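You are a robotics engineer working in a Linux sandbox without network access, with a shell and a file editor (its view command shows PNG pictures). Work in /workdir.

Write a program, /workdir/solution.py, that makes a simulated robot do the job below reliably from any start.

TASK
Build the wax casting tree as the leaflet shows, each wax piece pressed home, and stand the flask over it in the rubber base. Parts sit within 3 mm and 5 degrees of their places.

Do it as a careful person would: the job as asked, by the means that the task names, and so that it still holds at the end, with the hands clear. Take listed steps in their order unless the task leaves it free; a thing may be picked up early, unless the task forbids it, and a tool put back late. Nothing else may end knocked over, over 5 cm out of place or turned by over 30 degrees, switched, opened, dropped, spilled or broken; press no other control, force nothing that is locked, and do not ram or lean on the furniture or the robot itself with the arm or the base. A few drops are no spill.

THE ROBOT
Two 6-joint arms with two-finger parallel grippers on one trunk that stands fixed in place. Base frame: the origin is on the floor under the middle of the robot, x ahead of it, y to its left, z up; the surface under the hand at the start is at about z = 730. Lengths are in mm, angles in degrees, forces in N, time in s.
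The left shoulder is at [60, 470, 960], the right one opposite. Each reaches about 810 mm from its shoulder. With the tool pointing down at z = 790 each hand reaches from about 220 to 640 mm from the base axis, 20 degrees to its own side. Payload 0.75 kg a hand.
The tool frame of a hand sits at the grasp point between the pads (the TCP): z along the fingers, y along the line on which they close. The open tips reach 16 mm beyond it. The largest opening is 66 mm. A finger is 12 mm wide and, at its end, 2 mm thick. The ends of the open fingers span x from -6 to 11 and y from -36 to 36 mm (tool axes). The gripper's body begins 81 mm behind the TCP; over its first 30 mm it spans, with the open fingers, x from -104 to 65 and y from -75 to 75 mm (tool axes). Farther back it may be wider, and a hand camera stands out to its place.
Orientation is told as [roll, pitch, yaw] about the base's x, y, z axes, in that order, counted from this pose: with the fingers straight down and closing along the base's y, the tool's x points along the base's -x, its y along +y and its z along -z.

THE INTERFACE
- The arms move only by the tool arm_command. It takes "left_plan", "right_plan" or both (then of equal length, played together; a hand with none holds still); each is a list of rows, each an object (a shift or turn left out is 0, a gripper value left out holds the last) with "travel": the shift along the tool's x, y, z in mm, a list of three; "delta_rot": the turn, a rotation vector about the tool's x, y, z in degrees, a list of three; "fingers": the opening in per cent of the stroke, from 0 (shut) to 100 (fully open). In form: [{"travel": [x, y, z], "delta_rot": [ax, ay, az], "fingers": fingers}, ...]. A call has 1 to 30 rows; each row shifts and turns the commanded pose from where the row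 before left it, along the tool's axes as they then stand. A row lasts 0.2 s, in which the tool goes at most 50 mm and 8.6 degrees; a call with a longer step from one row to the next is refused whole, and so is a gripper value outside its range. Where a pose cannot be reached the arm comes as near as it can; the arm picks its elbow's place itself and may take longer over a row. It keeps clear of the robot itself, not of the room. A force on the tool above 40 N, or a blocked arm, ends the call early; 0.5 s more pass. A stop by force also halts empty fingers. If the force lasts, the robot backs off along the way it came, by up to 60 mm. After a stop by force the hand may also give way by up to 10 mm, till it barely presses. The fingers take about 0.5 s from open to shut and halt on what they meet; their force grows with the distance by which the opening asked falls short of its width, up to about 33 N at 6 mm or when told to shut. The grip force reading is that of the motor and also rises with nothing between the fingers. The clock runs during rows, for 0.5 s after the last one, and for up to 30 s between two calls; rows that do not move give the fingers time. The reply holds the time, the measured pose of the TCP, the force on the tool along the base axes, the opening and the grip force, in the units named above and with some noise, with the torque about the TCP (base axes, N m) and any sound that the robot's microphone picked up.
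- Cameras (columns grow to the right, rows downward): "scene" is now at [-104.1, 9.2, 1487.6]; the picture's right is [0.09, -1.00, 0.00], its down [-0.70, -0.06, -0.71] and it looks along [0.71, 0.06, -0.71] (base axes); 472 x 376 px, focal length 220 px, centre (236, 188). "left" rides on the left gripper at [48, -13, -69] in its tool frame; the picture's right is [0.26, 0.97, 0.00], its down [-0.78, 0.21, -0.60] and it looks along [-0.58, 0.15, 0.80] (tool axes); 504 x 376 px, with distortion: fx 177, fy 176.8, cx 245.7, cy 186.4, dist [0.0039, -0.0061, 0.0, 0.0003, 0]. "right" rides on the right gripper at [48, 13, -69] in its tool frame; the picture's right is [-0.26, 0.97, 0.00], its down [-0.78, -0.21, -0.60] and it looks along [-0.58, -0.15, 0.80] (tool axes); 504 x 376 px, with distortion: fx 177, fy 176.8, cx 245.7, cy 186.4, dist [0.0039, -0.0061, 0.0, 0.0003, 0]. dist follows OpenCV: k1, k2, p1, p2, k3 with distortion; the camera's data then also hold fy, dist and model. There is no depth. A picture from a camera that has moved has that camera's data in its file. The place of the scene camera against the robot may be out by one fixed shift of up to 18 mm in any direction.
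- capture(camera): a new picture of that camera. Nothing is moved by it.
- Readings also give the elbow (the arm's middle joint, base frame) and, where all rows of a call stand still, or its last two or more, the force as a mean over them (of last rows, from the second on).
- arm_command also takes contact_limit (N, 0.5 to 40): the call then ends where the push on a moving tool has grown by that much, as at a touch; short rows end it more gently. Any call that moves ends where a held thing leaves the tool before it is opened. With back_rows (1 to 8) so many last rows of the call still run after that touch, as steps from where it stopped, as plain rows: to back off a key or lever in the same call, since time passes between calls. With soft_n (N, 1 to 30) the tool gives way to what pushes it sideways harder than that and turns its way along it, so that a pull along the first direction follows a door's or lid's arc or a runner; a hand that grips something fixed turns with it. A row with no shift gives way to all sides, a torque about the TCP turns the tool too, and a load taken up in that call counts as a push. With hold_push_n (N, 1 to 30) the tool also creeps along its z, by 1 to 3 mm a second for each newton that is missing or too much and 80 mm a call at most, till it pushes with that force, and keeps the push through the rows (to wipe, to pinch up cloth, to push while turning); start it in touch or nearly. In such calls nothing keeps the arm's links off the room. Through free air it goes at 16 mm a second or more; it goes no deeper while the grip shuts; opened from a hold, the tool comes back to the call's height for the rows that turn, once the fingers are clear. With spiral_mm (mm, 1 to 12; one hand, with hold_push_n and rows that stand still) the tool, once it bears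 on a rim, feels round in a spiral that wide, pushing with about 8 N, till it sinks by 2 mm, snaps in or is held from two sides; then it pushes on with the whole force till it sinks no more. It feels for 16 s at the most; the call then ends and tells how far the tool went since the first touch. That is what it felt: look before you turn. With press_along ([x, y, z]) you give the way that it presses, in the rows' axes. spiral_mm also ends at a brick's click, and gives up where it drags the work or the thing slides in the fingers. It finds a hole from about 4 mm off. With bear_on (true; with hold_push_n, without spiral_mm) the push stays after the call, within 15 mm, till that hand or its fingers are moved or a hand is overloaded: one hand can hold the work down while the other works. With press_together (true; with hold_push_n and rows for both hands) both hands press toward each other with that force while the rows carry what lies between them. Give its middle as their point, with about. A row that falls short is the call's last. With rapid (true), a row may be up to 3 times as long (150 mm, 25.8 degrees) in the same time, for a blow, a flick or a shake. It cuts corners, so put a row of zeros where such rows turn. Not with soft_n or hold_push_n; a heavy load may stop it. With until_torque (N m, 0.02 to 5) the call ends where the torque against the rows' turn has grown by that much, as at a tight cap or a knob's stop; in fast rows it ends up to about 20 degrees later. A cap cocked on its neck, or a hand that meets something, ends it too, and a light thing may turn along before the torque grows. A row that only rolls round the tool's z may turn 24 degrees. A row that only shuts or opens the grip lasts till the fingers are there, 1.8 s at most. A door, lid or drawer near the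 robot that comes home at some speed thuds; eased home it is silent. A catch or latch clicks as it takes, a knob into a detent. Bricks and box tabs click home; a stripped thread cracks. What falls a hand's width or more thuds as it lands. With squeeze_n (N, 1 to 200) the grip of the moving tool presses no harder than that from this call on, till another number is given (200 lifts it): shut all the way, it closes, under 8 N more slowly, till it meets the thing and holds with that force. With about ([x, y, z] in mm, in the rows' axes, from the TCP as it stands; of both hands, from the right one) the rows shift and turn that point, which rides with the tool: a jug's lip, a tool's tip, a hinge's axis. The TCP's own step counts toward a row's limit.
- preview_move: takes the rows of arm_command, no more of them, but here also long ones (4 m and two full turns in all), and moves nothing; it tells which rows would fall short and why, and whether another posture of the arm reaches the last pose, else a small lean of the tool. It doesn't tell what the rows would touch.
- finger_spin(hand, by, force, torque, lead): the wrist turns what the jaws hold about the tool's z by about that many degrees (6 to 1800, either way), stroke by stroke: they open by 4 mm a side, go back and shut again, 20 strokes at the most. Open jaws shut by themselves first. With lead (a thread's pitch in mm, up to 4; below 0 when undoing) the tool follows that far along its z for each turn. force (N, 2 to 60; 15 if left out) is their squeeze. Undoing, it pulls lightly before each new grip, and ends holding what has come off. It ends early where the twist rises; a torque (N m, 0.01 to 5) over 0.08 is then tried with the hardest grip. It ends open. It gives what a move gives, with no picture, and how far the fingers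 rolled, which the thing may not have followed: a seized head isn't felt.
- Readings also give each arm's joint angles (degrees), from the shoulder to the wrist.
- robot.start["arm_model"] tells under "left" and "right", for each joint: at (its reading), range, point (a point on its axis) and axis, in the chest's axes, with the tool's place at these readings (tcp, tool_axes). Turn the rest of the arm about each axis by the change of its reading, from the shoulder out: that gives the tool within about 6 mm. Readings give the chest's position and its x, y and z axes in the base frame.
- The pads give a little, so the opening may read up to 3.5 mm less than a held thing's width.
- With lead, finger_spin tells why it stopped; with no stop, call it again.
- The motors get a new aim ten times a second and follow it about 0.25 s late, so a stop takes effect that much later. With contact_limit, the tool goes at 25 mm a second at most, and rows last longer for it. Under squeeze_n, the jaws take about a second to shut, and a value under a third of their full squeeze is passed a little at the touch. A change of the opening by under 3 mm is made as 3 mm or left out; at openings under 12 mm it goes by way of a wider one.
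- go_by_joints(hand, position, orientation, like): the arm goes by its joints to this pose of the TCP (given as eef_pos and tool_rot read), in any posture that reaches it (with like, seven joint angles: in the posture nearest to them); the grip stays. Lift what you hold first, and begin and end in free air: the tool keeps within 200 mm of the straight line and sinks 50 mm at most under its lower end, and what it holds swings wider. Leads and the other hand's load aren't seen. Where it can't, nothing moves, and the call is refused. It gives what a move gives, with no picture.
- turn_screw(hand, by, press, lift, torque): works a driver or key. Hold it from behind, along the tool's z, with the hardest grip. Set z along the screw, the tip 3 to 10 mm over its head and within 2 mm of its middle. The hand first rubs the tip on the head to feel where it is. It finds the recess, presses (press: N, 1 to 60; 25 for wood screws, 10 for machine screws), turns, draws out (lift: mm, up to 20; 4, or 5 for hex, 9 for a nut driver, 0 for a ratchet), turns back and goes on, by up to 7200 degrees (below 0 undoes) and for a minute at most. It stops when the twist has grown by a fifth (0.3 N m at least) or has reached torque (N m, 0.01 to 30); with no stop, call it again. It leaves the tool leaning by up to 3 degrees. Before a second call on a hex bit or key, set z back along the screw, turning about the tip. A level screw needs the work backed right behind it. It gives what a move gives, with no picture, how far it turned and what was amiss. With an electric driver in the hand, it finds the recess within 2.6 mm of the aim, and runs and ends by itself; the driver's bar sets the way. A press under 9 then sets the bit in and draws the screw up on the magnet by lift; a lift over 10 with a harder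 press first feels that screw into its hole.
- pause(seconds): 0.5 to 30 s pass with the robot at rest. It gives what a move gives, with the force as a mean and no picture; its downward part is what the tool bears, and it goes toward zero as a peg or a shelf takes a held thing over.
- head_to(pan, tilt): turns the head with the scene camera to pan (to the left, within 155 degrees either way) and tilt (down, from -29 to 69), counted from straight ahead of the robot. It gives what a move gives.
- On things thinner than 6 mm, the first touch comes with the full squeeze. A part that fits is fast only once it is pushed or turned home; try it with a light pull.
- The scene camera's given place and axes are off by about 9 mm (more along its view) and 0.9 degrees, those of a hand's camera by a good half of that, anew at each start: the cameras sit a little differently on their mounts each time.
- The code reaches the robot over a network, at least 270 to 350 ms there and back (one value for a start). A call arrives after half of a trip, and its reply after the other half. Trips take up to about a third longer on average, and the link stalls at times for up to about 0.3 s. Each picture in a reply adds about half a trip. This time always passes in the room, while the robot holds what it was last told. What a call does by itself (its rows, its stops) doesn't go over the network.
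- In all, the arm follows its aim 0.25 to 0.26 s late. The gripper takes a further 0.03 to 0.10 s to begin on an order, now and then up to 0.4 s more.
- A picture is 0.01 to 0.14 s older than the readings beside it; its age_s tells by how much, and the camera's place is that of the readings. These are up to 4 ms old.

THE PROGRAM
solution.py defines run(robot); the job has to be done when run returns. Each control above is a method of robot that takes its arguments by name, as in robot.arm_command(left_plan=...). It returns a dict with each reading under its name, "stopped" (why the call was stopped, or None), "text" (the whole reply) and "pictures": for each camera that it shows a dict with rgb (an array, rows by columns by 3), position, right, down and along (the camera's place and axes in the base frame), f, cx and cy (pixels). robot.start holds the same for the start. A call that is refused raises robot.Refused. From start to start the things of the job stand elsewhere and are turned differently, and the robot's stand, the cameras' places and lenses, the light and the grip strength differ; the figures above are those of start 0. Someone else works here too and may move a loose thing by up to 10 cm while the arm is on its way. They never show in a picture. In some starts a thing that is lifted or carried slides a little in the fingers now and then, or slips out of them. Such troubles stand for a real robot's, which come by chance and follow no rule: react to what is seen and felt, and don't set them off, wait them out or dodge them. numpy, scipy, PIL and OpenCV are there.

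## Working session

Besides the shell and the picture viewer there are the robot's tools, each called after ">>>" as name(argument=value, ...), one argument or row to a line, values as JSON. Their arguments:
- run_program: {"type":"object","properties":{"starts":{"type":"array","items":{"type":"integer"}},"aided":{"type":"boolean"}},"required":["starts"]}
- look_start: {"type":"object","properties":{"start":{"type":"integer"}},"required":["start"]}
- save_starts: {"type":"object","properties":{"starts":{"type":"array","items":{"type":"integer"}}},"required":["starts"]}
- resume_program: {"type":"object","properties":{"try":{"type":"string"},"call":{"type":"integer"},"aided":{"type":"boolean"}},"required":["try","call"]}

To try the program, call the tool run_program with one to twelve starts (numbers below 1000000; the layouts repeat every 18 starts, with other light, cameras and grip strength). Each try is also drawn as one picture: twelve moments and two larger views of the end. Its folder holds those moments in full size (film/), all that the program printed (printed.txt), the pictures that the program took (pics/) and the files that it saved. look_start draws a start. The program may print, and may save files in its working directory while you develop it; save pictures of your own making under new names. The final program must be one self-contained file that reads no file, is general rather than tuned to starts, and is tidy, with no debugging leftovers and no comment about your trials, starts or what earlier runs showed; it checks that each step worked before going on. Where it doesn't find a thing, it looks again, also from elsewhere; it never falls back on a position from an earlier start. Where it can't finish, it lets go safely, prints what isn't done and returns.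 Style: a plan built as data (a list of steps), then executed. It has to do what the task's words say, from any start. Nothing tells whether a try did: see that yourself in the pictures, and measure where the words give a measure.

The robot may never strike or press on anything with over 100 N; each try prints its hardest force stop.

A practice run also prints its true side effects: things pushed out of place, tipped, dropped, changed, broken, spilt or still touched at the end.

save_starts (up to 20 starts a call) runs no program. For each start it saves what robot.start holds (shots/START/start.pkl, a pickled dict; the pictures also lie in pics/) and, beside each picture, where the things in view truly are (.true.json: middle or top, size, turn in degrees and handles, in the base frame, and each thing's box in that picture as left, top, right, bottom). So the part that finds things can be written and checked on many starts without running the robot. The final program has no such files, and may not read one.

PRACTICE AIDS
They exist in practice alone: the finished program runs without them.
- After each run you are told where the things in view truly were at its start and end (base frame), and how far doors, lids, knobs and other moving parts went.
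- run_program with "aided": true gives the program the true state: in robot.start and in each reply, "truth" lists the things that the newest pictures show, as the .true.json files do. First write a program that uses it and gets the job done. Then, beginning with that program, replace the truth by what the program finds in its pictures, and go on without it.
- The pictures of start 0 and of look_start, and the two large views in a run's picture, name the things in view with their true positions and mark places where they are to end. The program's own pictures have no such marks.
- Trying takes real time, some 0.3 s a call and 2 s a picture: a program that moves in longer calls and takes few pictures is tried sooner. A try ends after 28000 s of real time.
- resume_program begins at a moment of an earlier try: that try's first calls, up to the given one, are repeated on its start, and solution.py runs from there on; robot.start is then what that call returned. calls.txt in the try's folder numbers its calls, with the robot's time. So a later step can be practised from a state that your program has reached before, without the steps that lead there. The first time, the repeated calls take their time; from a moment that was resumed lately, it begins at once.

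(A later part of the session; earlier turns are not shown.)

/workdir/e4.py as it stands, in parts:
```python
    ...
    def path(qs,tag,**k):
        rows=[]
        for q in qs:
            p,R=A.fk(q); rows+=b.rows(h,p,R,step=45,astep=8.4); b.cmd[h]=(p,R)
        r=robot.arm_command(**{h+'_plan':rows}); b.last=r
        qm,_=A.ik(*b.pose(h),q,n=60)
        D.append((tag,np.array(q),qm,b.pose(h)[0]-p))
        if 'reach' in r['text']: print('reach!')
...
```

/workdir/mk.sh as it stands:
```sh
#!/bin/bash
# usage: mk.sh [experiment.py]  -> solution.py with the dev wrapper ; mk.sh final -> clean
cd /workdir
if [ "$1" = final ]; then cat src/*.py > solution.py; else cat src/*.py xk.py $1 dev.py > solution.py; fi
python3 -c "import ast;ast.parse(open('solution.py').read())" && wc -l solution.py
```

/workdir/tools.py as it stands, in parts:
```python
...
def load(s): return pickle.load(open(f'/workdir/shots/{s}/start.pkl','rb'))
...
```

```bash
cd /workdir; cp solution.py final_047.py; ls runs/047_start191/pics | head -20; cat runs/047_start191/pics/$(ls runs/047_start191/pics | sed -n 61p); echo; python - <<'E'
import glob,json,os
fs=sorted(glob.glob('runs/047_start191/pics/*.png'))
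print(len(fs))
calls=[l.split() for l in open('runs/047_start191/calls.txt')]
caps=[c for c in calls if c[-1]=='capture']
print(len(caps))
for f,c in list(zip(fs[3:],caps))[:140]:
    j=json.load(open(f[:-4]+'.json'))
    print(os.path.basename(f),c[0],c[1],[round(x) for x in j['position']],end=' | ')
E
```

```text
000_left.json
000_left.png
000_right.json
000_right.png
000_scene.json
000_scene.png
002_scene.json
002_scene.png
006_scene.json
006_scene.png
008_scene.json
008_scene.png
009_scene.json
009_scene.png
012_left.json
012_left.png
016_left.json
016_left.png
019_right.json
019_right.png
{"position": [401.5, 101.6, 877.1], "right": [0.944, 0.2299, -0.2368], "down": [0.2759, -0.1561, 0.9484], "along": [0.1811, -0.9606, -0.2108], "f": 177.0, "cx": 245.7, "cy": 186.4, "fy": 176.8, "dist": [0.0039, -0.0061, 0.0, 0.0003, 0], "model": "radial", "age_s": 0.041}
362
359
002_scene.png 2 2.4 [-113, 0, 1475] | 006_scene.png 5 11.5 [-113, 0, 1475] | 008_scene.png 7 15.8 [-107, -21, 1486] | 009_scene.png 8 16.3 [-107, -21, 1486] | 012_left.png 10 24.4 [382, 53, 1011] | 016_left.png 13 34.3 [514, 95, 1011] | 019_right.png 15 39.0 [392, -272, 1018] | 021_right.png 17 43.6 [478, -320, 998] | 027_scene.png 21 56.4 [-107, -21, 1486] | 030_right.png 23 63.3 [274, -216, 987] | 033_scene.png 25 68.6 [-107, -21, 1486] | 035_right.png 27 73.6 [541, -321, 869] | 038_right.png 29 80.8 [566, -454, 864] | 041_scene.png 31 87.9 [-107, -21, 1486] | 044_right.png 33 94.4 [415, -363, 856] | 048_right.png 36 105.5 [445, -506, 875] | 051_right.png 38 110.7 [415, -480, 892] | 053_right.png 40 114.4 [416, -480, 838] | 056_right.png 42 118.0 [415, -480, 819] | 061_right.png 46 125.8 [417, -482, 846] | 067_left.png 50 141.8 [382, -63, 910] | 068_right.png 51 142.3 [509, -217, 864] | 070_left.png 53 145.8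 [382, -63, 910] | 071_right.png 54 146.2 [511, -216, 850] | 081_left.png 62 162.1 [383, -63, 911] | 082_right.png 63 162.6 [510, -215, 836] | 089_right.png 69 173.6 [509, -217, 864] | 095_left.png 73 191.9 [402, 102, 877] | 098_left.png 75 195.9 [400, 99, 824] | 100_left.png 77 199.9 [399, 99, 806] | 106_left.png 82 209.3 [402, 98, 834] | 111_right.png 86 229.4 [255, 73, 826] | 112_left.png 87 229.9 [432, 98, 845] | 115_right.png 89 237.0 [254, 73, 827] | 116_left.png 90 237.5 [431, 91, 842] | 134_right.png 106 264.5 [254, 74, 826] | 135_left.png 107 265.0 [432, 93, 848] | 137_right.png 109 273.7 [254, 74, 826] | 138_left.png 110 274.1 [426, 75, 859] | 149_right.png 119 297.1 [254, 73, 826] | 150_left.png 120 297.6 [427, 71, 847] | 152_right.png 122 303.8 [254, 74, 826] | 153_left.png 123 304.3 [428, 70, 871] | 156_right.png 125 311.3 [254, 74, 826] | 157_left.png 126 311.8 [425, 62, 868] | 169_right.png 137 335.7 [254, 74, 825] | 170_left.png 138 336.1 [432, 82, 838] | 175_right.png 142 351.6 [262, 16, 817] | 176_left.png 143 352.1 [428, 70, 884] | 178_right.png 145 358.6 [262, 16, 817] | 179_left.png 146 359.1 [425, 62, 864] | 192_right.png 157 391.2 [255, 21, 847] | 193_left.png 158 391.7 [416, -10, 891] | 195_right.png 160 398.4 [255, 21, 847] | 196_left.png 161 398.9 [420, 0, 882] | 209_right.png 173 420.3 [255, 22, 848] | 210_left.png 174 420.8 [403, -40, 837] | 212_right.png 176 427.6 [255, 22, 848] | 213_left.png 177 428.0 [402, -41, 862] | 218_right.png 181 451.7 [225, 11, 890] | 219_left.png 182 452.2 [406, 74, 871] | 226_right.png 188 480.7 [401, -48, 947] | 228_right.png 190 484.3 [402, -49, 901] | 233_scene.png 194 496.3 [-107, -21, 1486] | 236_left.png 197 505.4 [458, 128, 839] | 239_left.png 200 518.0 [360, 25, 851] | 242_right.png 202 525.5 [388, -98, 1006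] | 245_left.png 205 535.0 [323, 75, 1003] | 248_left.png 208 546.2 [485, 220, 834] | 252_left.png 211 559.9 [332, 121, 859] | 254_right.png 213 566.8 [475, -44, 995] | 256_left.png 215 572.5 [469, 72, 1001] | 259_left.png 218 583.6 [572, 217, 851] | 263_left.png 221 594.3 [510, 130, 860] | 265_right.png 223 599.8 [321, -153, 1011] | 267_right.png 225 604.3 [476, -219, 1013] | 269_right.png 227 609.4 [371, -475, 1005] | 272_right.png 229 614.9 [419, -178, 890] | 275_right.png 232 625.4 [464, -260, 860] | 277_right.png 234 631.2 [476, -386, 1002] | 281_right.png 238 645.5 [422, -2, 856] | 285_right.png 241 654.6 [510, -100, 869] | 287_scene.png 243 662.4 [-107, -21, 1486] | 289_left.png 245 670.4 [444, 111, 851] | 292_left.png 248 681.2 [366, 51, 857] | 294_right.png 250 688.3 [331, -35, 1010] | 299_left.png 254 703.3 [567, 116, 846] | 302_left.png 257 712.7 [499, 25, 846] | 304_left.png 259 719.5 [325, 49, 1006] | 307_left.png 262 729.9 [397, 282, 834] | 311_left.png 265 743.2 [338, 142, 861] | 313_right.png 267 751.0 [487, -37, 999] | 315_left.png 269 758.7 [510, 70, 1009] | 318_left.png 272 771.4 [395, 179, 839] | 322_left.png 275 782.6 [332, 88, 862] | 324_right.png 277 788.6 [361, -141, 996] | 326_right.png 279 792.9 [470, -237, 993] | 328_right.png 281 798.1 [329, -449, 1014] | 330_right.png 283 802.8 [504, -321, 1009] | 333_scene.png 286 812.0 [-107, -21, 1486] | 336_left.png 289 821.2 [446, 114, 855] | 339_left.png 292 834.5 [361, 29, 849] | 341_left.png 294 840.6 [364, 33, 1009] | 344_left.png 297 850.8 [588, 213, 856] | 347_left.png 299 858.6 [507, 117, 860] | 349_right.png 301 866.0 [351, -60, 1000] | 351_left.png 303 870.9 [486, 122, 1021] | 353_right.png 305 877.5 [511, 19, 840] | 356_right.png 308 887.2 [552, -97, 858] | 358_right.png 310 892.2 [500, -115, 1002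] | 360_left.png 312 899.1 [578, 252, 855] | 363_left.png 314 906.9 [520, 151, 871] | 365_right.png 316 912.2 [344, -155, 1003] | 367_right.png 318 919.0 [503, -212, 905] | 369_right.png 320 924.6 [507, -218, 881] | 371_right.png 322 932.8 [492, -165, 1008] | 373_right.png 324 938.7 [306, -432, 1007] | 375_right.png 326 946.2 [405, -4, 847] | 378_right.png 328 954.9 [514, -96, 873] | 381_right.png 331 965.1 [508, -309, 1001] | 384_scene.png 334 974.3 [-107, -21, 1486] | 386_left.png 336 981.7 [472, 112, 863] | 388_left.png 338 989.9 [370, 29, 868] | 390_left.png 340 995.7 [496, 48, 1021] | 392_left.png 342 1003.2 [578, 204, 866] | 394_left.png 344 1011.4 [514, 109, 854] | 396_left.png 346 1016.8 [351, 195, 1021] | 398_left.png 348 1023.6 [372, 212, 859] | 402_left.png 351 1036.3 [322, 124, 839] | 404_right.png 353 1043.2 [501, -152, 1012] | 406_right.png 355 1047.6 [481, -30, 840] | 408_right.png 357 1053.4 [542, -107, 870] | 410_right.png 359 1059.8 [399, -102, 1005] | 413_left.png 362 1073.2 [586, 250, 844] | 416_left.png 365 1082.9 [520, 145, 866] | 419_right.png 367 1088.2 [502, -181, 1009] | 421_right.png 369 1092.8 [348, -144, 993] | 423_right.png 371 1098.3 [489, -391, 1005] | 425_right.png 373 1102.6 [331, -348, 1008] | 428_scene.png 376 1111.4 [-107, -21, 1486] | 
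```

```bash
cd /workdir; cat > sheet.py <<'E'
import sys,cv2,numpy as np,glob,os
run=sys.argv[1];names=sys.argv[2].split(',');cols=int(sys.argv[3]) if len(sys.argv)>3 else 3
ims=[]
for n in names:
    f=glob.glob(f'runs/{run}/pics/{int(n):03d}_*.png')[0];im=cv2.imread(f);im=cv2.copyMakeBorder(im,0,0,0,504-im.shape[1],cv2.BORDER_CONSTANT)
    cv2.putText(im,os.path.basename(f)[:-4],(4,16),0,0.55,(255,255,0),2);ims.append(im)
while len(ims)%cols: ims.append(ims[0]*0)
cv2.imwrite('v/sheet.png',np.vstack([np.hstack(ims[i:i+cols]) for i in range(0,len(ims),cols)]))
E
python sheet.py 047_start191 106,111,112,115,116,134,135,149,150 3
```

```text
(no output)
```

View /workdir/v/sheet.png

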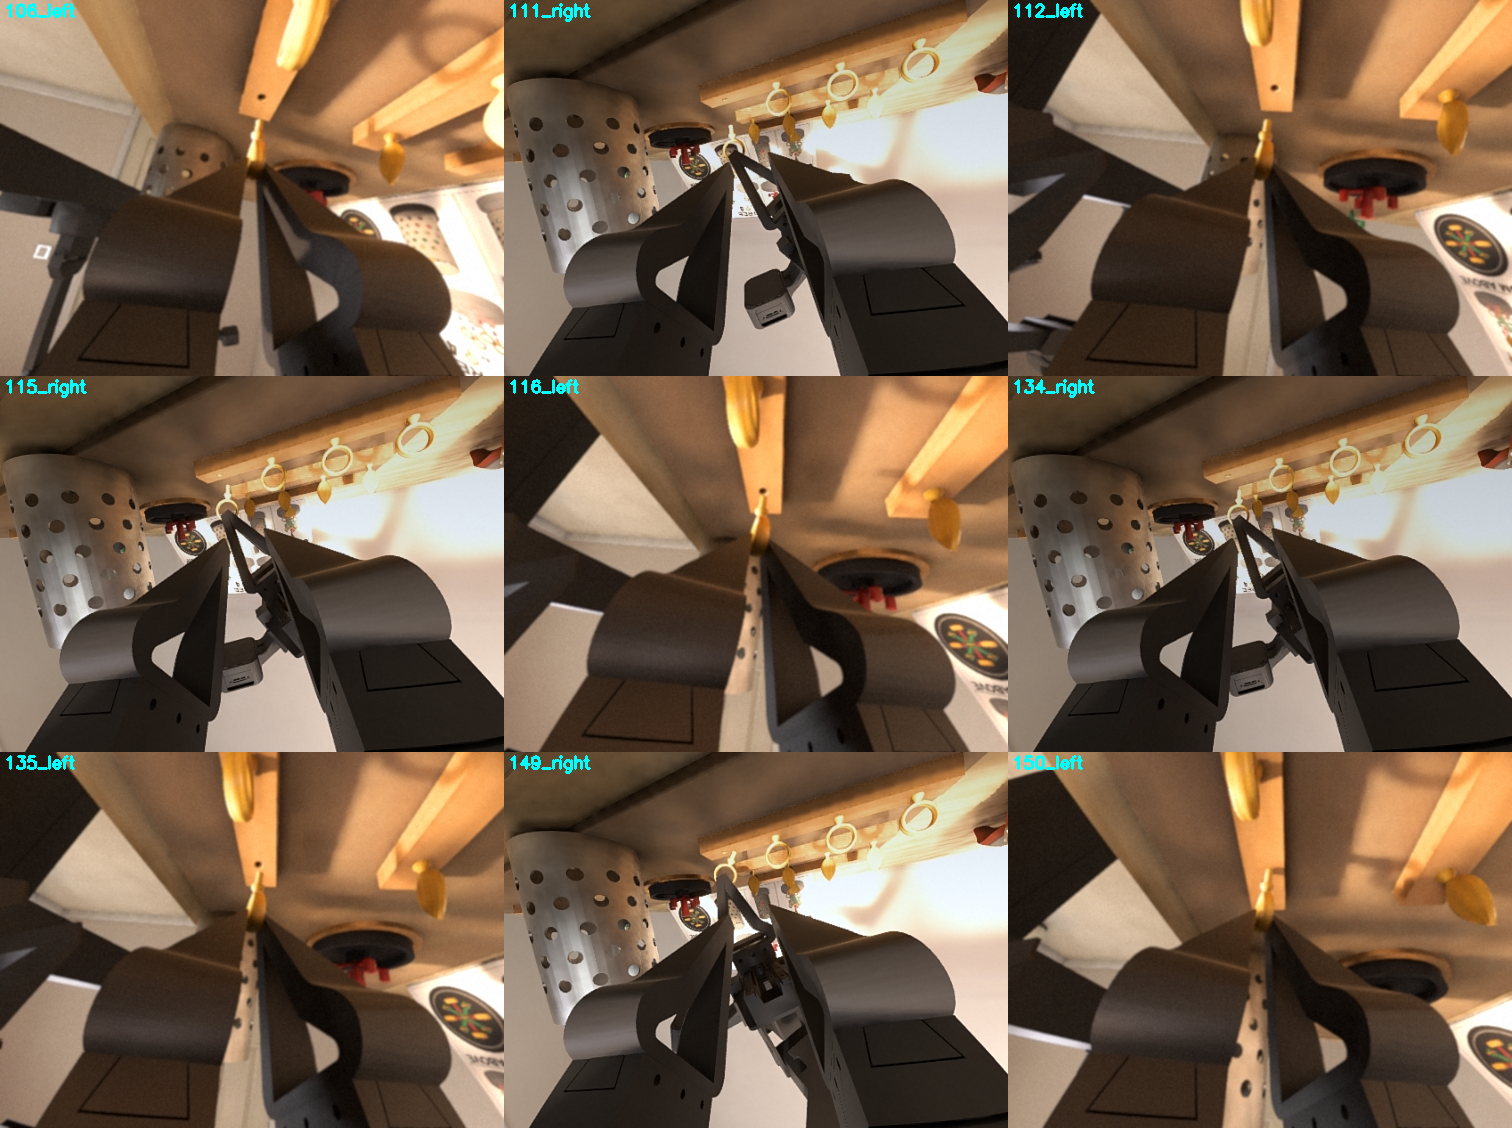

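```bash
cd /workdir; python sheet.py 047_start191 156,157,169,170,178,179,192,209,210,218,219,226 3; ./mk.sh xt.py
```

```text
2412 solution.py
```

View /workdir/v/sheet.png

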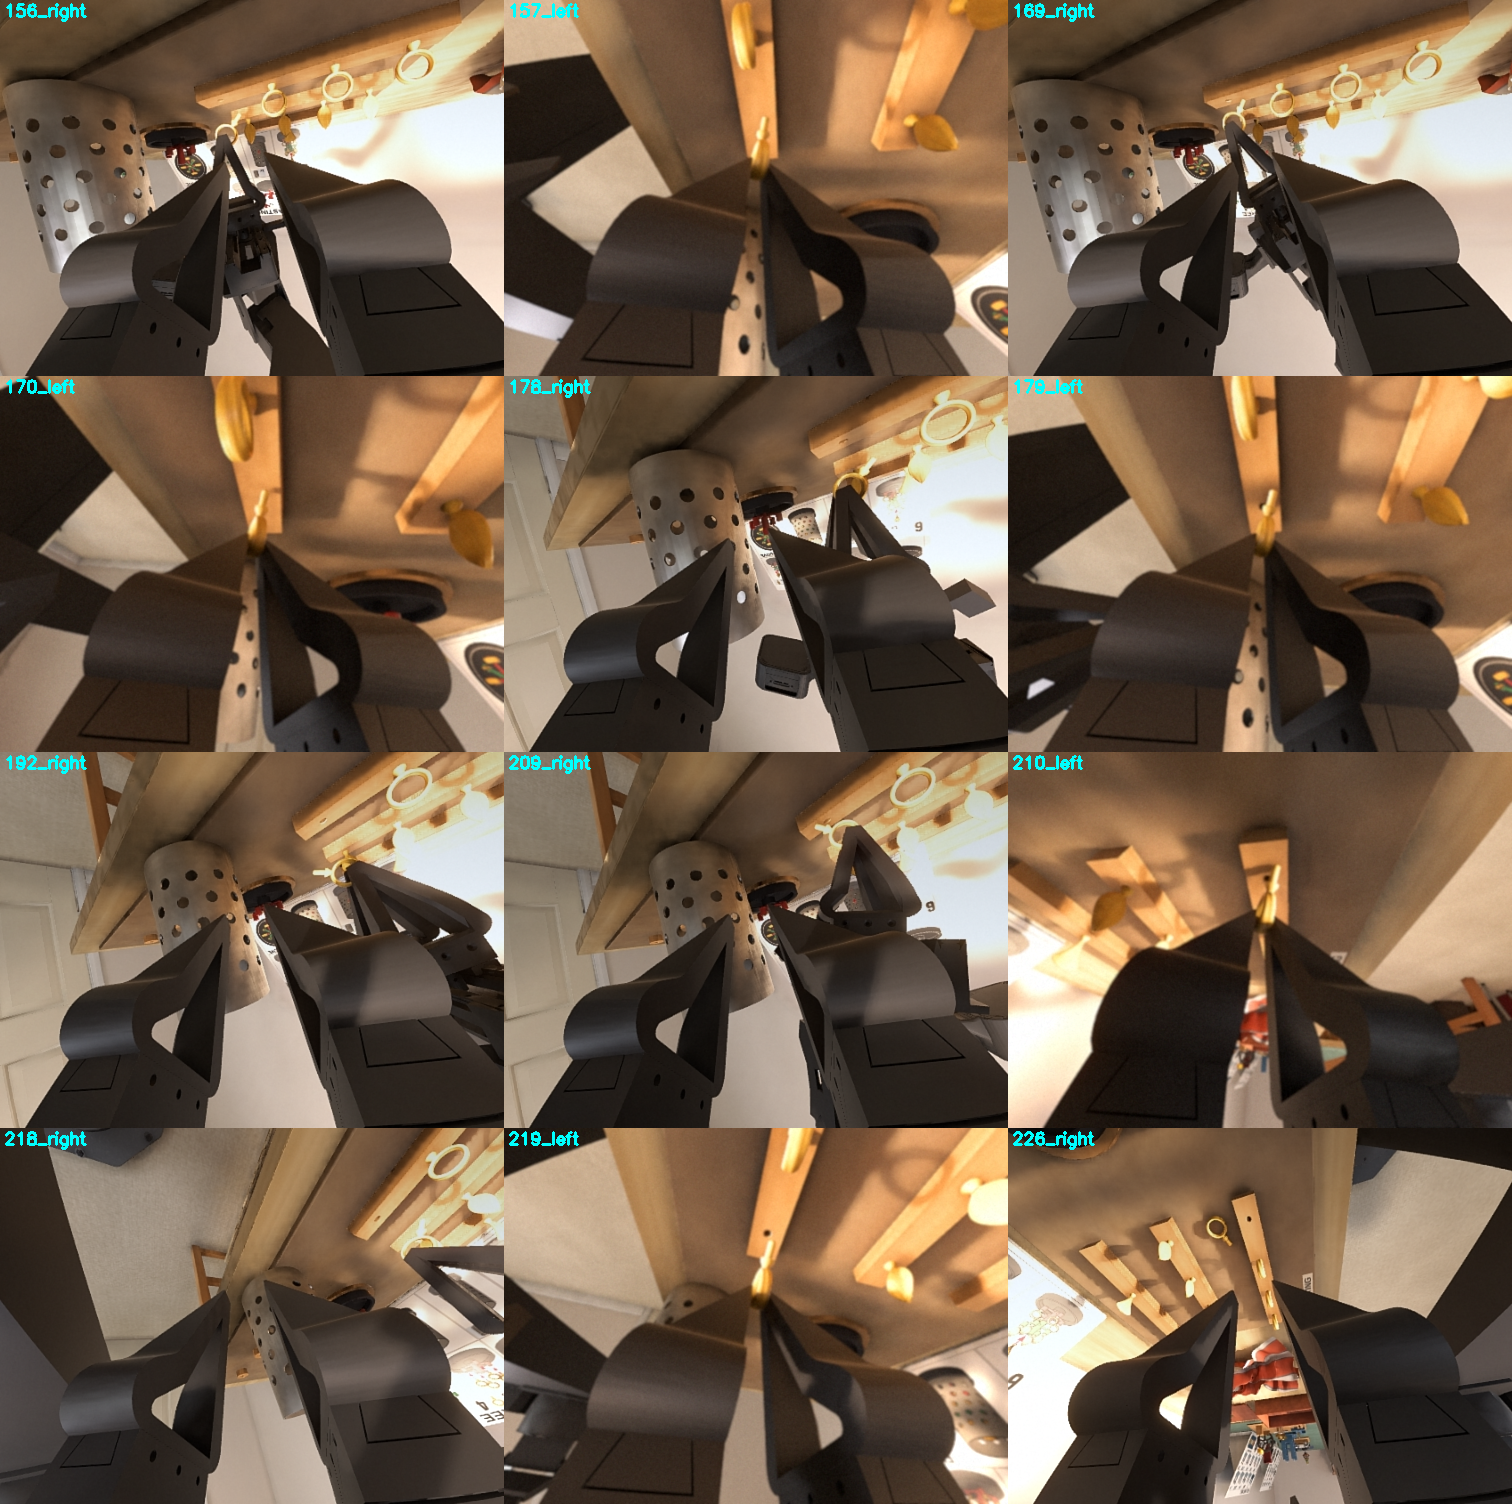

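>>> run_program(
  starts=[191],
)

```text
start 191: the program ran to its end; ended at 38 s after 20 calls; force stops 0; side effects: none; picture: runs/048_start191/film.png
truly, at the start (base frame, mm): steel casting flask middle [362.0, -111.0, 809.0], turned 10.0 degrees; red wax tier middle [474.0, -420.0, 762.0], turned 52.0 degrees; green wax tier middle [581.0, -365.0, 766.0], turned -1.0 degrees; beeswax ring middle [410.0, 160.0, 762.0], turned -90.0 degrees; beeswax ring middle [410.0, 110.0, 762.0], turned -90.0 degrees; beeswax ring middle [410.0, 60.0, 762.0], turned -90.0 degrees; beeswax ring middle [410.0, 10.0, 762.0], turned -90.0 degrees; beeswax leaf middle [500.0, 160.0, 765.0], turned -90.0 degrees; beeswax leaf middle [500.0, 110.0, 765.0], turned -90.0 degrees; beeswax leaf middle [500.0, 60.0, 765.0], turned -90.0 degrees; beeswax leaf middle [500.0, 10.0, 765.0], turned -90.0 degrees; striped cloth middle [515.0, 363.0, 757.0], its own corners [[614.0, 411.0, 748.0], [646.0, 366.0, 744.0], [425.0, 245.0, 730.0], [419.0, 414.0, 730.0]], 29% lying open; casting kit board middle [500.0, -130.0, 741.0], turned -90.0 degrees; rubber sprue base middle [520.0, -130.0, 750.0], turned -90.0 degrees
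truly, at the end (base frame, mm): steel casting flask middle [362.0, -111.0, 809.0], turned 10.0 degrees; red wax tier middle [474.0, -420.0, 762.0], turned 52.0 degrees; green wax tier middle [581.0, -365.0, 766.0], turned -1.0 degrees; beeswax ring middle [410.0, 160.0, 762.0], turned -90.0 degrees; beeswax ring middle [410.0, 110.0, 762.0], turned -90.0 degrees; beeswax ring middle [410.0, 60.0, 762.0], turned -90.0 degrees; beeswax ring middle [410.0, 10.0, 762.0], turned -90.0 degrees; beeswax leaf middle [500.0, 160.0, 765.0], turned -90.0 degrees; beeswax leaf middle [500.0, 60.0, 765.0], turned -90.0 degrees; beeswax leaf middle [500.0, 10.0, 765.0], turned -90.0 degrees; striped cloth middle [515.0, 363.0, 757.0], its own corners [[614.0, 411.0, 748.0], [646.0, 366.0, 744.0], [425.0, 245.0, 730.0], [419.0, 414.0, 730.0]], 29% lying open; cloth box middle [450.0, 715.0, 755.0], turned -90.0 degrees; rubber sprue base middle [520.0, -130.0, 750.0], turned -90.0 degrees; cedar lid middle [697.0, 715.0, 748.0], turned -90.0 degrees; casting kit board middle [500.0, -130.0, 741.0], turned -90.0 degrees
Starting the step anew: the board is nowhere to be seen.
Giving up: the board is nowhere to be seen.
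Not done: find the board; find the tiers and the flask; press the red tier into the base; bring the cups within reach; press the rings into the red cups; press the green tier into the red one; press the leaves into the green cups; press the fan into the top; leave the tree square to the board; stand the flask in the base; take the hands clear.
```

```bash
cd /workdir; cat src/d_vision.py; cat env.py t126.py
```

```text
# -------------------------------------------------------------------------------------- vision

HEAD_HEIGHT = 1350.0  # only the scene camera is higher than this


def first_hits(bodies, poses, eye, rays):
    """Distance, material and normal of the first surface along each ray."""
    distance, material, normal = np.full(len(rays), 1e9), np.full(len(rays), ROOM), np.zeros_like(rays)
    for body, T in zip(bodies, poses):
        offset, radius = carry(T, body.shape.middle) - eye, body.shape.radius
        near = np.flatnonzero(offset @ offset - (rays @ offset) ** 2 < radius ** 2)
        if len(near):
            far, stuff, facing = body.shape.cast(carry(inverse(T), eye), rays[near] @ T[:3, :3])
            closer = far < distance[near]
            i = near[closer]
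            distance[i], material[i], normal[i] = far[closer], stuff[closer], facing[closer] @ T[:3, :3].T
    return distance, material, normal


class Outline:
    """The visible edge points of one body, in its own frame, with the change of look across each."""

    def __init__(self, body, points, normals, contrast):
        self.body, self.points, self.normals, self.contrast = body, points, normals, contrast


class View:
    """A picture, taken by a camera whose pose is a frame of the belief."""

    def __init__(self, picture, camera):
        self.camera, self.rgb = camera, picture["rgb"]
        self.focal = np.array([picture["f"], picture.get("fy", picture["f"])])
        self.centre = np.array([picture["cx"], picture["cy"]])
        self.distortion = np.array(picture.get("dist", np.zeros(5)), float)
        self.size = np.array(self.rgb.shape[1::-1])
        self.colour = cv2.GaussianBlur(self.rgb.astype(np.float32), (0, 0), 0.6)
        r, g, b = np.log(self.colour + 8).transpose(2, 0, 1)
        glare = np.maximum(self.colour[..., 1] - self.colour[..., 2] - 60, 0) / 100  # overexposed yellow is pale
        self.looks = {0: np.dstack([r - g, g - b + glare, (r + g) * 0.175])}
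        self.noise = max(1.5, np.median(np.linalg.norm(self.colour[:, 2:] - self.colour[:, :-2], axis=2)) / 2)

    def pixels(self, points):
        """Projects points given in the camera's frame."""
        x, y = np.moveaxis(points[..., :2] / np.maximum(points[..., 2:], 1e-3), -1, 0)
        k1, k2, p1, p2, k3 = self.distortion
        r = np.minimum(x * x + y * y, 4)
        g = 1 + r * (k1 + r * (k2 + r * k3))
        bent = [x * g + 2 * p1 * x * y + p2 * (r + 2 * x * x), y * g + 2 * p2 * x * y + p1 * (r + 2 * y * y)]
        return np.stack(bent, -1) * self.focal + self.centre

    def project(self, points):
        return self.pixels(carry(inverse(self.camera.world()), points))

    def rays(self, pixels):
        plain = (np.reshape(pixels, (-1, 1, 2)) - self.centre) / self.focal
        plain = cv2.undistortPoints(plain, np.eye(3), self.distortion)[:, 0]
        return unit(np.c_[plain, np.ones(len(plain))]) @ self.camera.world()[:3, :3].T

    def inside(self, pixels, margin=4):
        return ((pixels >= margin) & (pixels < self.size - margin)).all(-1)

    def look(self, blur):
        if blur not in self.looks:
            self.looks[blur] = cv2.GaussianBlur(self.looks[0], (0, 0), blur)
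        return self.looks[blur]

    @staticmethod
    def at(image, pixels):
        """The image's values at an array of pixels of any shape."""
        count, depth = pixels.size // 2, image.shape[2:]
        rows = np.zeros((count // 500 + 1, 500, 2), np.float32)
        rows.reshape(-1, 2)[:count] = pixels.reshape(-1, 2)
        values = cv2.remap(image, rows, None, cv2.INTER_LINEAR, borderMode=cv2.BORDER_REPLICATE)
        return values.reshape(-1, *depth)[:count].reshape(*pixels.shape[:-1], *depth)

    def outlines(self, wanted, scene, x=None):
        camera = self.camera.world(x)
        eye, poses, found = camera[:3, 3], [body.world(x) for body in scene], []
        for body in wanted:
            T = body.world(x)
            step = 1.5 if body.shape.radius < 50 else 3.5
            points, normals, inner = body.shape.outline(carry(inverse(T), eye), step / self.focal[0])
            seen = carry(inverse(camera) @ T, points)
            keep = (seen[:, 2] > 15) & self.inside(self.pixels(seen))
            found.append((points[keep], normals[keep], inner[keep], T))
        sight = np.vstack([carry(T, points) - eye for points, _, _, T in found])
        side = np.vstack([normals @ T[:3, :3].T for _, normals, _, T in found]) / self.focal[0]
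        inner = np.concatenate([item[2] for item in found])
        far, rays = np.linalg.norm(sight, axis=1), unit(sight)
        hits = first_hits(scene, poses, eye, unit(np.vstack([rays, rays - side, rays + 1.5 * side])))
        distance, material, normal = (a.reshape(3, len(rays), *a.shape[1:]) for a in hits)
        crease = np.isin(inner, (WOOD, BOARD, RUBBER)) & ((normal[1] * normal[2]).sum(1) < 0.5)
        visible = (distance[0] > far - 0.3) & (material[1] == inner) & ((material[2] != inner) | crease)
        visible &= (distance[2] > far * 0.95 - 3) & (material[2] != ROBOT) & ~np.isin(inner, (ROBOT, SHADE))
        visible &= (inner != BOARD) | (eye[2] > HEAD_HEIGHT)  # close up, its edge is mixed up with shadows
        visible &= (inner != HOLE) | ((normal[1] * rays).sum(1) < -0.45)
        contrast = LOOKS[inner] - LOOKS[material[2]]
        contrast[np.linalg.norm(contrast, axis=1) < 0.22] = 0
        cuts = np.cumsum([len(item[0]) for item in found])[:-1]
        return [Outline(body, points[ok], normals[ok], change[ok]) for body, (points, normals, _, _), ok, change
                in zip(wanted, found, np.split(visible, cuts), np.split(contrast, cuts)) if ok.sum() >= 8]

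    def linearize(self, outline, T):
        """Pixels, outward directions and pixel shifts per twist of an outline at pose T in the camera."""
        seen = carry(T, outline.points)
        pixels = self.pixels(seen)
        slopes = np.stack([self.pixels(seen + 0.01 * axis) - pixels for axis in T[:3, :3].T], -1) / 0.01
        along = np.cross(outline.normals, unit(seen) @ T[:3, :3])
        across = unit(np.einsum("nij,nj->ni", slopes, along))[:, ::-1] * [1, -1]
        across *= np.sign(np.einsum("ni,nij,nj->n", across, slopes, outline.normals))[:, None]
        return pixels, across, np.concatenate([slopes, np.cross(outline.points[:, None], slopes)], -1)

    def agreement(self, pixels, across, contrast, blur):
        """How well the picture changes across edge points as their materials lead one to expect."""
        image, step = self.look(blur), across * max(1.3, 1.2 * blur)
        change = self.at(image, pixels - step) - self.at(image, pixels + step)
        return (change * contrast).sum(-1) / np.maximum((contrast ** 2).sum(-1), 0.05) ** 0.75

    def edges(self, pixels, across, contrast, reach):
        """The distance from each point to the nearest fitting edge, and that edge's worth."""
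        steps = np.arange(-np.ceil(reach) - 1, np.ceil(reach) + 1.1, 0.5)
        line, along = pixels[:, None] + across[:, None] * steps[:, None], across[:, None, ::-1] * [0.7, -0.7]
        profile = sum(self.at(self.colour, line + k * along) for k in (-1, 0, 1)) / 3
        slope = np.linalg.norm(profile[:, 2:] - profile[:, :-2], axis=2)
        before, peak, after = slope[:, :-2], slope[:, 1:-1], slope[:, 2:]
        fitting = np.clip(self.agreement(line[:, 2:-2], across[:, None], contrast[:, None], 0) / 0.2, 0, 1)
        fitting[~contrast.any(1)] = 0.5
        worth = fitting * np.clip(peak / self.noise / 3 - 0.2, 0, 1) * (peak >= before) * (peak > after)
        rank = worth * np.sqrt(peak) * np.exp(-0.5 * (steps[2:-2] / reach) ** 2)
        best = np.arange(len(pixels)), rank.argmax(1)
        bend = np.minimum(before - 2 * peak + after, -1e-6)[best]
        return steps[2:-2][best[1]] + np.clip(0.25 * (before - after)[best] / bend, -0.5, 0.5), worth[best]

    def scan(self, frame, bodies, scene, poses):
        """How well the picture shows the bodies, for each of several poses of the frame they stand on."""
        outlines = self.outlines(bodies, scene)
        if not outlines:
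            return np.zeros(len(poses))
        local = [inverse(frame.world()) @ outline.body.world() for outline in outlines]
        points = np.vstack([carry(T, outline.points) for outline, T in zip(outlines, local)])
        normals = np.vstack([outline.normals @ T[:3, :3].T for outline, T in zip(outlines, local)])
        contrast, scores = np.vstack([outline.contrast for outline in outlines]), []
        points, normals, contrast = points[::2], normals[::2], contrast[::2]
        for batch in np.array_split(poses, len(poses) // 1000 + 1):
            pixels, beside = (self.project(p @ batch[:, :3, :3].transpose(0, 2, 1) + batch[:, None, :3, 3])
                              for p in (points, points + normals))
            fitting = self.agreement(pixels, unit(beside - pixels), contrast, 1)
            scores.append((np.clip(fitting * 2.5, -0.3, 1) * self.inside(pixels, 0)).mean(1))
        return np.concatenate(scores)

    def search(self, outlines, gains, rng):
        """A coarse search among the likely states for the one that puts the outlines on edges."""
        rows = []
        for outline, gain in zip(outlines, gains):
            pixels, across, shifts = self.linearize(outline, inverse(self.camera.world()) @ outline.body.world())
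            usable = np.flatnonzero(outline.contrast.any(1))
            pick = usable[::1 + len(usable) // int(4 * np.sqrt(len(usable)) + 1)]
            rows.append((pixels[pick], across[pick], outline.contrast[pick], shifts[pick] @ gain))
        pixels, across, contrast, shifts = map(np.concatenate, zip(*rows))
        if len(pixels) < 8:
            return np.zeros(shifts.shape[2])
        flat = shifts.reshape(-1, shifts.shape[2])
        power, axes = np.linalg.eigh(flat.T @ flat / len(pixels))
        size, axes = np.sqrt(power[power > 0.1]), axes[:, power > 0.1]
        if size.max(initial=0) < 1:
            return np.zeros(shifts.shape[2])
        shifts = (flat @ axes).T.astype(np.float32)
        states = rng.standard_normal((1500, len(size))) * 1.3
        for blur in [b for b in (6, 4, 4, 3, 2, 2) if b < size.max()] + [1, 1, 0, 0]:
            states[0] = 0
            moved = pixels + (states @ shifts).reshape(len(states), -1, 2)
            score = (np.clip(self.agreement(moved, across, contrast, blur) * 2.5, -0.3, 1) * self.inside(moved, 0))
            best = states[np.argsort((states ** 2).sum(1) - score.mean(1) * 150)[:25]]
            jitter = rng.standard_normal((500, len(size))) * np.minimum(0.6, max(blur, 0.7) * 0.6 / size)
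            states = np.vstack([best[:1], best, best[rng.integers(25, size=500)] + jitter * rng.random((500, 1))])
        return axes @ best[0]

    def fit(self, wanted, scene, rng, needed=()):
        """Updates the belief from this picture; nothing changes unless the needed bodies are found."""
        belief = self.camera.belief
        count = len(belief.P)
        for body in wanted:
            body.support = body.samples = 0
        outlines = self.outlines(wanted, scene)
        if not outlines:
            return not needed
        root, own = belief.root(), self.camera.jacobian()
        gains = {body: adjoint(inverse(body.world())) @ (body.jacobian() - own) @ root for body in wanted}
        state = self.search(outlines, [gains[o.body] for o in outlines], rng)
        slack = {body: np.zeros(7) for body in wanted}
        for round_, reach in enumerate((3.5, 3, 2.5, 2, 1.5, 1.5, 1.5)):
            x = root @ state
            if round_ in (0, 3):
                outlines = self.outlines(wanted, scene, x)
            camera, terms = inverse(self.camera.world(x)), []
            H, g = np.eye(count), -state
            for outline in outlines:
                body = outline.body
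                term = self.evidence(outline, camera @ body.world(x), slack[body], reach)
                if round_ < 3 or body.support > 0.25:
                    terms.append((body, *term))
            for body, A, b, floor in terms:
                ease = A[:6] @ np.linalg.inv(A + np.linalg.inv(floor))
                H += gains[body].T @ (A[:6, :6] - ease @ A[:, :6]) @ gains[body]
                g = g + gains[body].T @ (b[:6] - ease @ b)
            step = np.linalg.solve(H, g)
            state = state + step
            for body, A, b, floor in terms:
                slack[body] = np.linalg.solve(A + np.linalg.inv(floor), b - A[:, :6] @ gains[body] @ step)
        if any(body.support < body.least for body in needed):
            return False
        belief.correct(root @ state, root @ np.linalg.solve(H, root.T))
        return True

    def evidence(self, outline, T, slack, reach):
        """Normal equations for a body's twist and for a swelling of its outline, with their noise floor.

        The slimmer an outline is, the less it tells of movements along the line of sight.
        """
        body = outline.body
        pixels, across, shifts = self.linearize(outline, T)
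        J = np.c_[np.einsum("ni,nij->nj", across, shifts), outline.contrast.any(1)]
        expected = J @ slack
        error, worth = self.edges(pixels + across * expected[:, None], across, outline.contrast, reach)
        weight = worth / (1 + (error / (0.6 * reach)) ** 2) ** 2
        usable, found = outline.contrast.any(1), worth * (np.abs(error) < 1)
        foot = found[usable & (outline.points[:, 2] < PEG + 5)]
        body.samples, body.support = usable.sum(), found[usable].sum() / max(usable.sum(), 1)
        body.footing = foot.mean() if len(foot) >= 10 and body.name in RACKS else 1
        weight *= min(1, np.sqrt(100 / len(weight))) / 0.6 ** 2
        centre = outline.points.mean(0)
        sight = carry(T, centre) @ T[:3, :3]
        depth = adjoint(shift(*centre)) @ block_diag(sight[:, None], skew(unit(sight)))
        floor = np.diag(np.r_[spread(np.linalg.norm(sight) * 6e-4, 0.15 if body.shape.radius < 50 else 0.03), 0.2] ** 2)
        floor[:6, :6] += depth @ depth.T / (np.linalg.eigvalsh(np.cov(pixels.T))[0] + 4) ** 2
        return J.T @ (J * weight[:, None]), J.T @ (weight * (error + expected)), floor


import glob,pickle,sys,time
exec(''.join(open(f).read() for f in sorted(glob.glob('/workdir/src/*.py'))))
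from tools import up,save,grid,plot,rot,rd
np.set_printoptions(suppress=True,precision=2,linewidth=160)
def dev(run):
    path=(glob.glob(f'/workdir/runs/{run}/dev.pkl') or glob.glob(f'/workdir/runs/{run}*/dev.pkl'))[0];Z={};C={}
    class U(pickle.Unpickler):
        def persistent_load(s,i):
            if i not in C:
                if i//60 not in Z: Z[i//60]=np.load(path[:-7]+'rgb_%d.npz'%(i//60))
                C[i]=Z[i//60]['arr_%d'%(i%60)]
            return C[i]
    return U(open(path,'rb')).load()
def toolpose(r,h): return pose(Rotation.from_euler('xyz',r[h+'_tool_rot'],degrees=True).as_matrix()@TOOL_DOWN,r[h+'_eef_pos'])
def series(D,h):
    S=D['log'][0][2];K=Kinematics(S['arm_model'][h],np.array(S['chest position']));C=toolpose(S,h);out=[]
    for i,(n,k,r) in enumerate(D['log']):
        if n!='arm_command' or h+'_plan' not in k: continue
        for row in k[h+'_plan']: C=C@twist(np.r_[np.round(row.get('travel',[0]*3),1),np.radians(row.get('delta_rot',[0]*3))])
        raw=np.array(r[h+'_joint angles'])[JOINTS];q=K.polish(raw,toolpose(r,h));c=K.polish(K.solve(C)[0],C)
        T,P,A=K.chain(q);tau=np.cross(A,T[:3,3]-P)@r[h+'_force']/1000+A@r[h+'_torque']
        if r['stopped']: C=toolpose(r,h)
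        out.append(dict(i=i,t=r['time_s'],raw=raw,q=q,c=c,tau=tau,F=np.array(r[h+'_force']),p=T[:3,3]))
    return {k:np.array([o[k] for o in out]) for k in out[0]}
def series2(D,h):
    S=D['log'][0][2];K=Kinematics(S['arm_model'][h],np.array(S['chest position']));C=toolpose(S,h);out=[]
    for i,(n,k,r) in enumerate(D['log']):
        if h+'_eef_pos' not in r: continue
        for row in k.get(h+'_plan',[]): C=C@twist(np.r_[np.round(row.get('travel',[0]*3),1),np.radians(row.get('delta_rot',[0]*3))])
        raw=np.array(r[h+'_joint angles'])[JOINTS];q=K.polish(raw,toolpose(r,h));c=K.polish(K.solve(C)[0],C)
        T,P,A=K.chain(q);F=np.array(r.get(h+'_mean force',r[h+'_force']));M=np.array(r[h+'_torque']);Jv=np.cross(A,P[4]-P)/1000
        if r.get('stopped'): C=toolpose(r,h)
        out.append(dict(i=i,t=r['time_s'],raw=raw,q=q,c=c,tau=Jv@F+A@M,F=F,M=M,p=T[:3,3],Jv=Jv,A=A))
    return {k:np.array([o[k] for o in out]) for k in out[0]}
_x=open('/workdir/xk_old.py').read();exec(_x[_x.index('def _named'):_x.index('def spiral')])
class Rb: pass
SURV={1:2444,3:2019,4:2149,10:1827,17:2026}
def survey(s): return unstash(Rb(),'survey_%d'%SURV[s])
from env import *
D=dev('043_start142')
for i in range(444,480):
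    n,k,r=D['log'][i]
    if 'right_eef_pos' in r and n!='capture': print(i,n,{a:(len(b)) for a,b in k.items() if 'plan' in a},r['right_eef_pos'],r['right_tool_rot'],'gap',r['right_finger_gap'],'F',r['right_force'],r['stopped'],r.get('heard'))
    else: print(i,n,k)
ims=[list(D['log'][i][2]['pictures'].values())[0]['rgb'] for i in range(451,470) if D['log'][i][0]=='capture']
print(len(ims))
save('a',grid(ims[:6],2))
save('b',grid(ims[6:12],2))
```

```bash
cd /workdir; cat runs/048_start191/trace.txt | head -40; ls runs/048_start191/pics/*.png; python sheet.py 048_start191 2,6,8,9,11,12 3; cat src/b_models.py; cat dev.py
```

```text
[0 0s] === step 0 find the board cpu 2
[11 21s]   TROUBLE the board is nowhere to be seen
[11 21s] === step 0 find the board cpu 10
[20 37s]   TROUBLE the board is nowhere to be seen
runs/048_start191/pics/000_left.png
runs/048_start191/pics/000_right.png
runs/048_start191/pics/000_scene.png
runs/048_start191/pics/002_scene.png
runs/048_start191/pics/006_scene.png
runs/048_start191/pics/008_scene.png
runs/048_start191/pics/009_scene.png
runs/048_start191/pics/011_scene.png
runs/048_start191/pics/012_scene.png
runs/048_start191/pics/014_scene.png
runs/048_start191/pics/015_scene.png
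runs/048_start191/pics/017_scene.png
runs/048_start191/pics/018_scene.png
runs/048_start191/pics/020_scene.png
runs/048_start191/pics/021_scene.png
# -------------------------------------------------------------------------------------- models

ROOM, TABLE, BOARD, WOOD, YELLOW, RED, GREEN, RUBBER, STEEL, SHADE, HOLE, FINGER, ROBOT = range(13)
# How each material looks beside the board: log(R/G), log(G/B) and a share of log brightness.
LOOKS = np.array([[-0.15, -0.15, 0.2], [-0.05, 0.1, 0.25], [0, 0, 0], [0.15, 0.2, 0.1], [0.05, 0.7, 0.15],
                  [0.9, -0.15, -0.1], [-0.9, 0.25, 0.05], [-0.25, -0.25, -0.35], [-0.08, -0.08, -0.15],
                  [-0.08, -0.08, -0.45], [0, 0, -0.7], [-0.25, -0.25, -0.35], [-0.25, -0.25, -0.35]])

# The sizes of the kit. Places on the board are counted from under the middle of the base, heights from a part's foot.
PEG = 9.0
BOSS_TOP, BASE_FLOOR, BASE_RIM, RACK_TOP = 22.0, 8.0, 20.0, 14.0
RED_TOP, RED_CUP_TOP, GREEN_TOP, GREEN_CUP_TOP = 45.5, 29.2, 53.5, 40.5
RED_CUPS = [(27, 0), (0, 27), (-27, 0), (0, -27)]
GREEN_CUPS = [(17.7, 17.7), (-17.7, 17.7), (-17.7, -17.7), (17.7, -17.7)]
RACKS = {"ring": [(-110, y) for y in (290, 240, 190, 140)],
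         "leaf": [(-20, y) for y in (290, 240, 190, 140)],
         "fan": [(70, 190)]}
LOOSE = ("red", "green", "flask")
PUCKS = [(-105, -135), (-105, -240)]
FLASK_RADIUS, FLASK_BORE, FLASK_HEIGHT, FLASK_WEIGHT = 44.3, 42.3, 140.0, 4.5
FLASK_HOLES = [(angle + 15 * (row % 2), 30 + 20 * row) for row in range(5) for angle in range(0, 360, 30)]


def round_hole(x, y, z):
    return post(x, y, z - 0.1, z + 0.05, 2.2, sides=12)


def square_hole(x, y, z):
    return box((x - 3.1, x + 3.1), (y - 3.1, y + 3.1), (z - 0.1, z + 0.05))


def tier(colour, trunk, hole, cups, cup_top):
    low = cup_top - 12.5
    return Shape((colour, [box((-2.7, 2.7), (-2.7, 2.7), (0, PEG)), *trunk]),
                 (colour, [post(x, y, low, cup_top, 5.1) for x, y in cups]),
                 (colour, [rod([0, 0, low - 4.7], [x, y, low + 0.5], 2.3, sides=8) for x, y in cups]),
                 (HOLE, [hole] + [round_hole(x, y, cup_top) for x, y in cups]))


def flat_piece(sections):
    stem = [post(0, 0, 0.1, PEG, 1.85, 2, sides=12), post(0, 0, PEG, 14, 3.55, 1.95, sides=12)]
    return Shape((YELLOW, stem + loft(sections)))


def blade(taper, widths):
    """A leaf-like piece with a lens-shaped section, from its half widths at several heights."""
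    lens = np.sign(circle(1, 12)[1:]) * np.abs(circle(1, 12)[1:]) ** 0.8
    return flat_piece([np.c_[lens * [2 + taper * (width - 7), width], np.full(12, z)] for z, width in widths])


def band():
    section = [(side * share, radius) for side in (-1, 1) for share, radius in ((0.7, 9.3), (1, 10.1), (0.65, 10.9))]
    return flat_piece([np.array([[x * (3.07 + 0.66 * z), radius * y, 24.9 + radius * z] for x, radius in section])
                       for y, z in circle(1, 20)])


def finger(side, grow=0.0):
    """One finger in the tool's frame, with the jaws shut."""
    sections = [(16 + grow, -1.2, 7.9, 1.1), (-20, -13.6, 15.4, 17.1), (-38, -19.6, 19.2, 24.4),
                (-48, -23, 28.1, 25.4), (-54, -25, 27.8, 26), (-60, -23.5, 23.2, 27.9), (-81, -17, 17, 26)]
    parts = loft([box((far - grow, near + grow), side * np.array([1.55 - 0.09 * z - grow, back + grow]), (z,))
                  for z, far, near, back in sections])
    return Shape((ROBOT if grow else FINGER, parts[:2]), (ROBOT, parts[2:]))


SHAPES = {
    "board": Shape((BOARD, [box((-180, 140), (-330, 330), (-9, 0))]),
                   (WOOD, [box((x - 11, x + 11), (120, 310), (0, RACK_TOP)) for (x, _), *_ in RACKS.values()]),
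                   (WOOD, tube(52.6, 59.9, 0, 6) + [post(x, y, 0, RACK_TOP, 14) for x, y in PUCKS]),
                   (HOLE, [round_hole(x, y, RACK_TOP) for holes in RACKS.values() for x, y in holes]),
                   (HOLE, [square_hole(x, y, RACK_TOP) for x, y in PUCKS])),
    "base": Shape((RUBBER, tube(45, 52, 0, BASE_RIM) + [post(0, 0, 0, BASE_FLOOR, 48), post(0, 0, 0, BOSS_TOP, 12)]),
                  (HOLE, [square_hole(0, 0, BOSS_TOP)])),
    "red": tier(RED, [post(0, 0, PEG, RED_TOP, 5.9), post(0, 0, 34, RED_TOP, 6.8)],
                square_hole(0, 0, RED_TOP), RED_CUPS, RED_CUP_TOP),
    "green": tier(GREEN, [post(0, 0, PEG, GREEN_TOP, 5.9)], round_hole(0, 0, GREEN_TOP), GREEN_CUPS, GREEN_CUP_TOP),
    "ring": band(),
    "leaf": blade(0.09, [(13, 0.9), (16, 3.2), (20, 6.5), (25, 8.2), (30, 7.9), (35, 6.2), (39, 3.9), (43.4, 0.4)]),
    "fan": blade(0, [(13, 1.45), (18, 2.45), (24, 4.45), (30, 7.5), (35, 10.5), (38, 9.8), (40.9, 2.2)]),
    "flask": Shape((STEEL, tube(FLASK_BORE, FLASK_RADIUS, 0, FLASK_HEIGHT)),
                   (SHADE, tube(FLASK_BORE - 0.1, FLASK_BORE + 0.1, 0, FLASK_HEIGHT - 0.1)),
                   (HOLE, [carry(spin(angle), rod([FLASK_RADIUS, 0, z], [FLASK_RADIUS + 0.15, 0, z], 4.7, sides=10))
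                           for angle, z in FLASK_HOLES])),
    "table": Shape((TABLE, [box((-215, 330), (-370, 900), (-40, -9))])),
    "leaflet": Shape((ROOM, [np.vstack([box((150, 230), (-330, 330), (-9,)), box((200, 230), (-330, 330), (265,))])])),
    "platform": Shape((ROBOT, [box((-300, 203), (-630, 630), (755, 835)), box((-300, -60), (-90, 90), (835, 1550))])),
}



# ---- development wrapper (never part of the final program)
import pickle as _pk, traceback as _tb, time as _tm
np.set_printoptions(suppress=True,precision=2,linewidth=160)
DEV={'log':[],'fits':[],'note':''}
class _Tap:
    def __init__(s,r): s._r=r;s.start=r.start;s.Refused=r.Refused;DEV['log'].append(('start',{},r.start))
    def __getattr__(s,n):
        def f(**k):
            o=getattr(s._r,n)(**k);DEV['log'].append((n,k,o));DEV['t']=o.get('time_s',DEV.get('t',0))
            if o.get('truth'): DEV['truth']=o['truth']
            if n=='arm_command':
                ex=[l for l in o['text'].split('\n') if l and not l.startswith(('left_','right_','time','chest','head','right joints allow','left joints allow','stops so'))]
                if ex or o['stopped']: print('  ! call',len(DEV['log'])-1,o['stopped'],ex)
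            return o
        return f
_fit=View.fit
def _fit2(s,wanted,scene,rng,needed=()):
    t=_tm.process_time();ok=_fit(s,wanted,scene,rng,needed);t=_tm.process_time()-t
    pts=[]
    for o in s.outlines(wanted,scene):
        P,m,_=s.linearize(o,inverse(s.camera.world())@o.body.world());e,w=s.edges(P,m,o.contrast,1.5);pts.append((o.body.name,P.astype(np.float32),(w*(np.abs(e)<1)).astype(np.float16)))
    call=max([i for i,l in enumerate(DEV['log']) if any(p['rgb'] is s.rgb for p in l[2].get('pictures',{}).values())],default=-1)
    DEV['fits'].append(dict(call=call,rgb=s.rgb,ok=ok,pts=pts,note=DEV['note'],t=t,sur=getattr(s,'surprise',0),cam=s.camera.world(),sup=[(b.name,round(float(b.support),2),int(b.samples)) for b in wanted if b.samples],poses=[(b.name,b.world()) for b in scene]))
    return ok
View.fit=_fit2
_run=run
def run(robot):
    try: _run(_Tap(robot))
    except Exception: print(_tb.format_exc()[-1500:])
    rgb=[];ids={}
    class P(_pk.Pickler):
        def persistent_id(s,o):
            if isinstance(o,np.ndarray) and o.dtype==np.uint8 and o.ndim==3:
                if id(o) not in ids: ids[id(o)]=len(rgb);rgb.append(o)
                return ids[id(o)]
    with open('dev.pkl','wb') as f: P(f).dump({k:DEV[k] for k in ('log','fits')})
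    for i in range(0,len(rgb),60): np.savez('rgb_%d.npz'%(i//60),*rgb[i:i+60])
```

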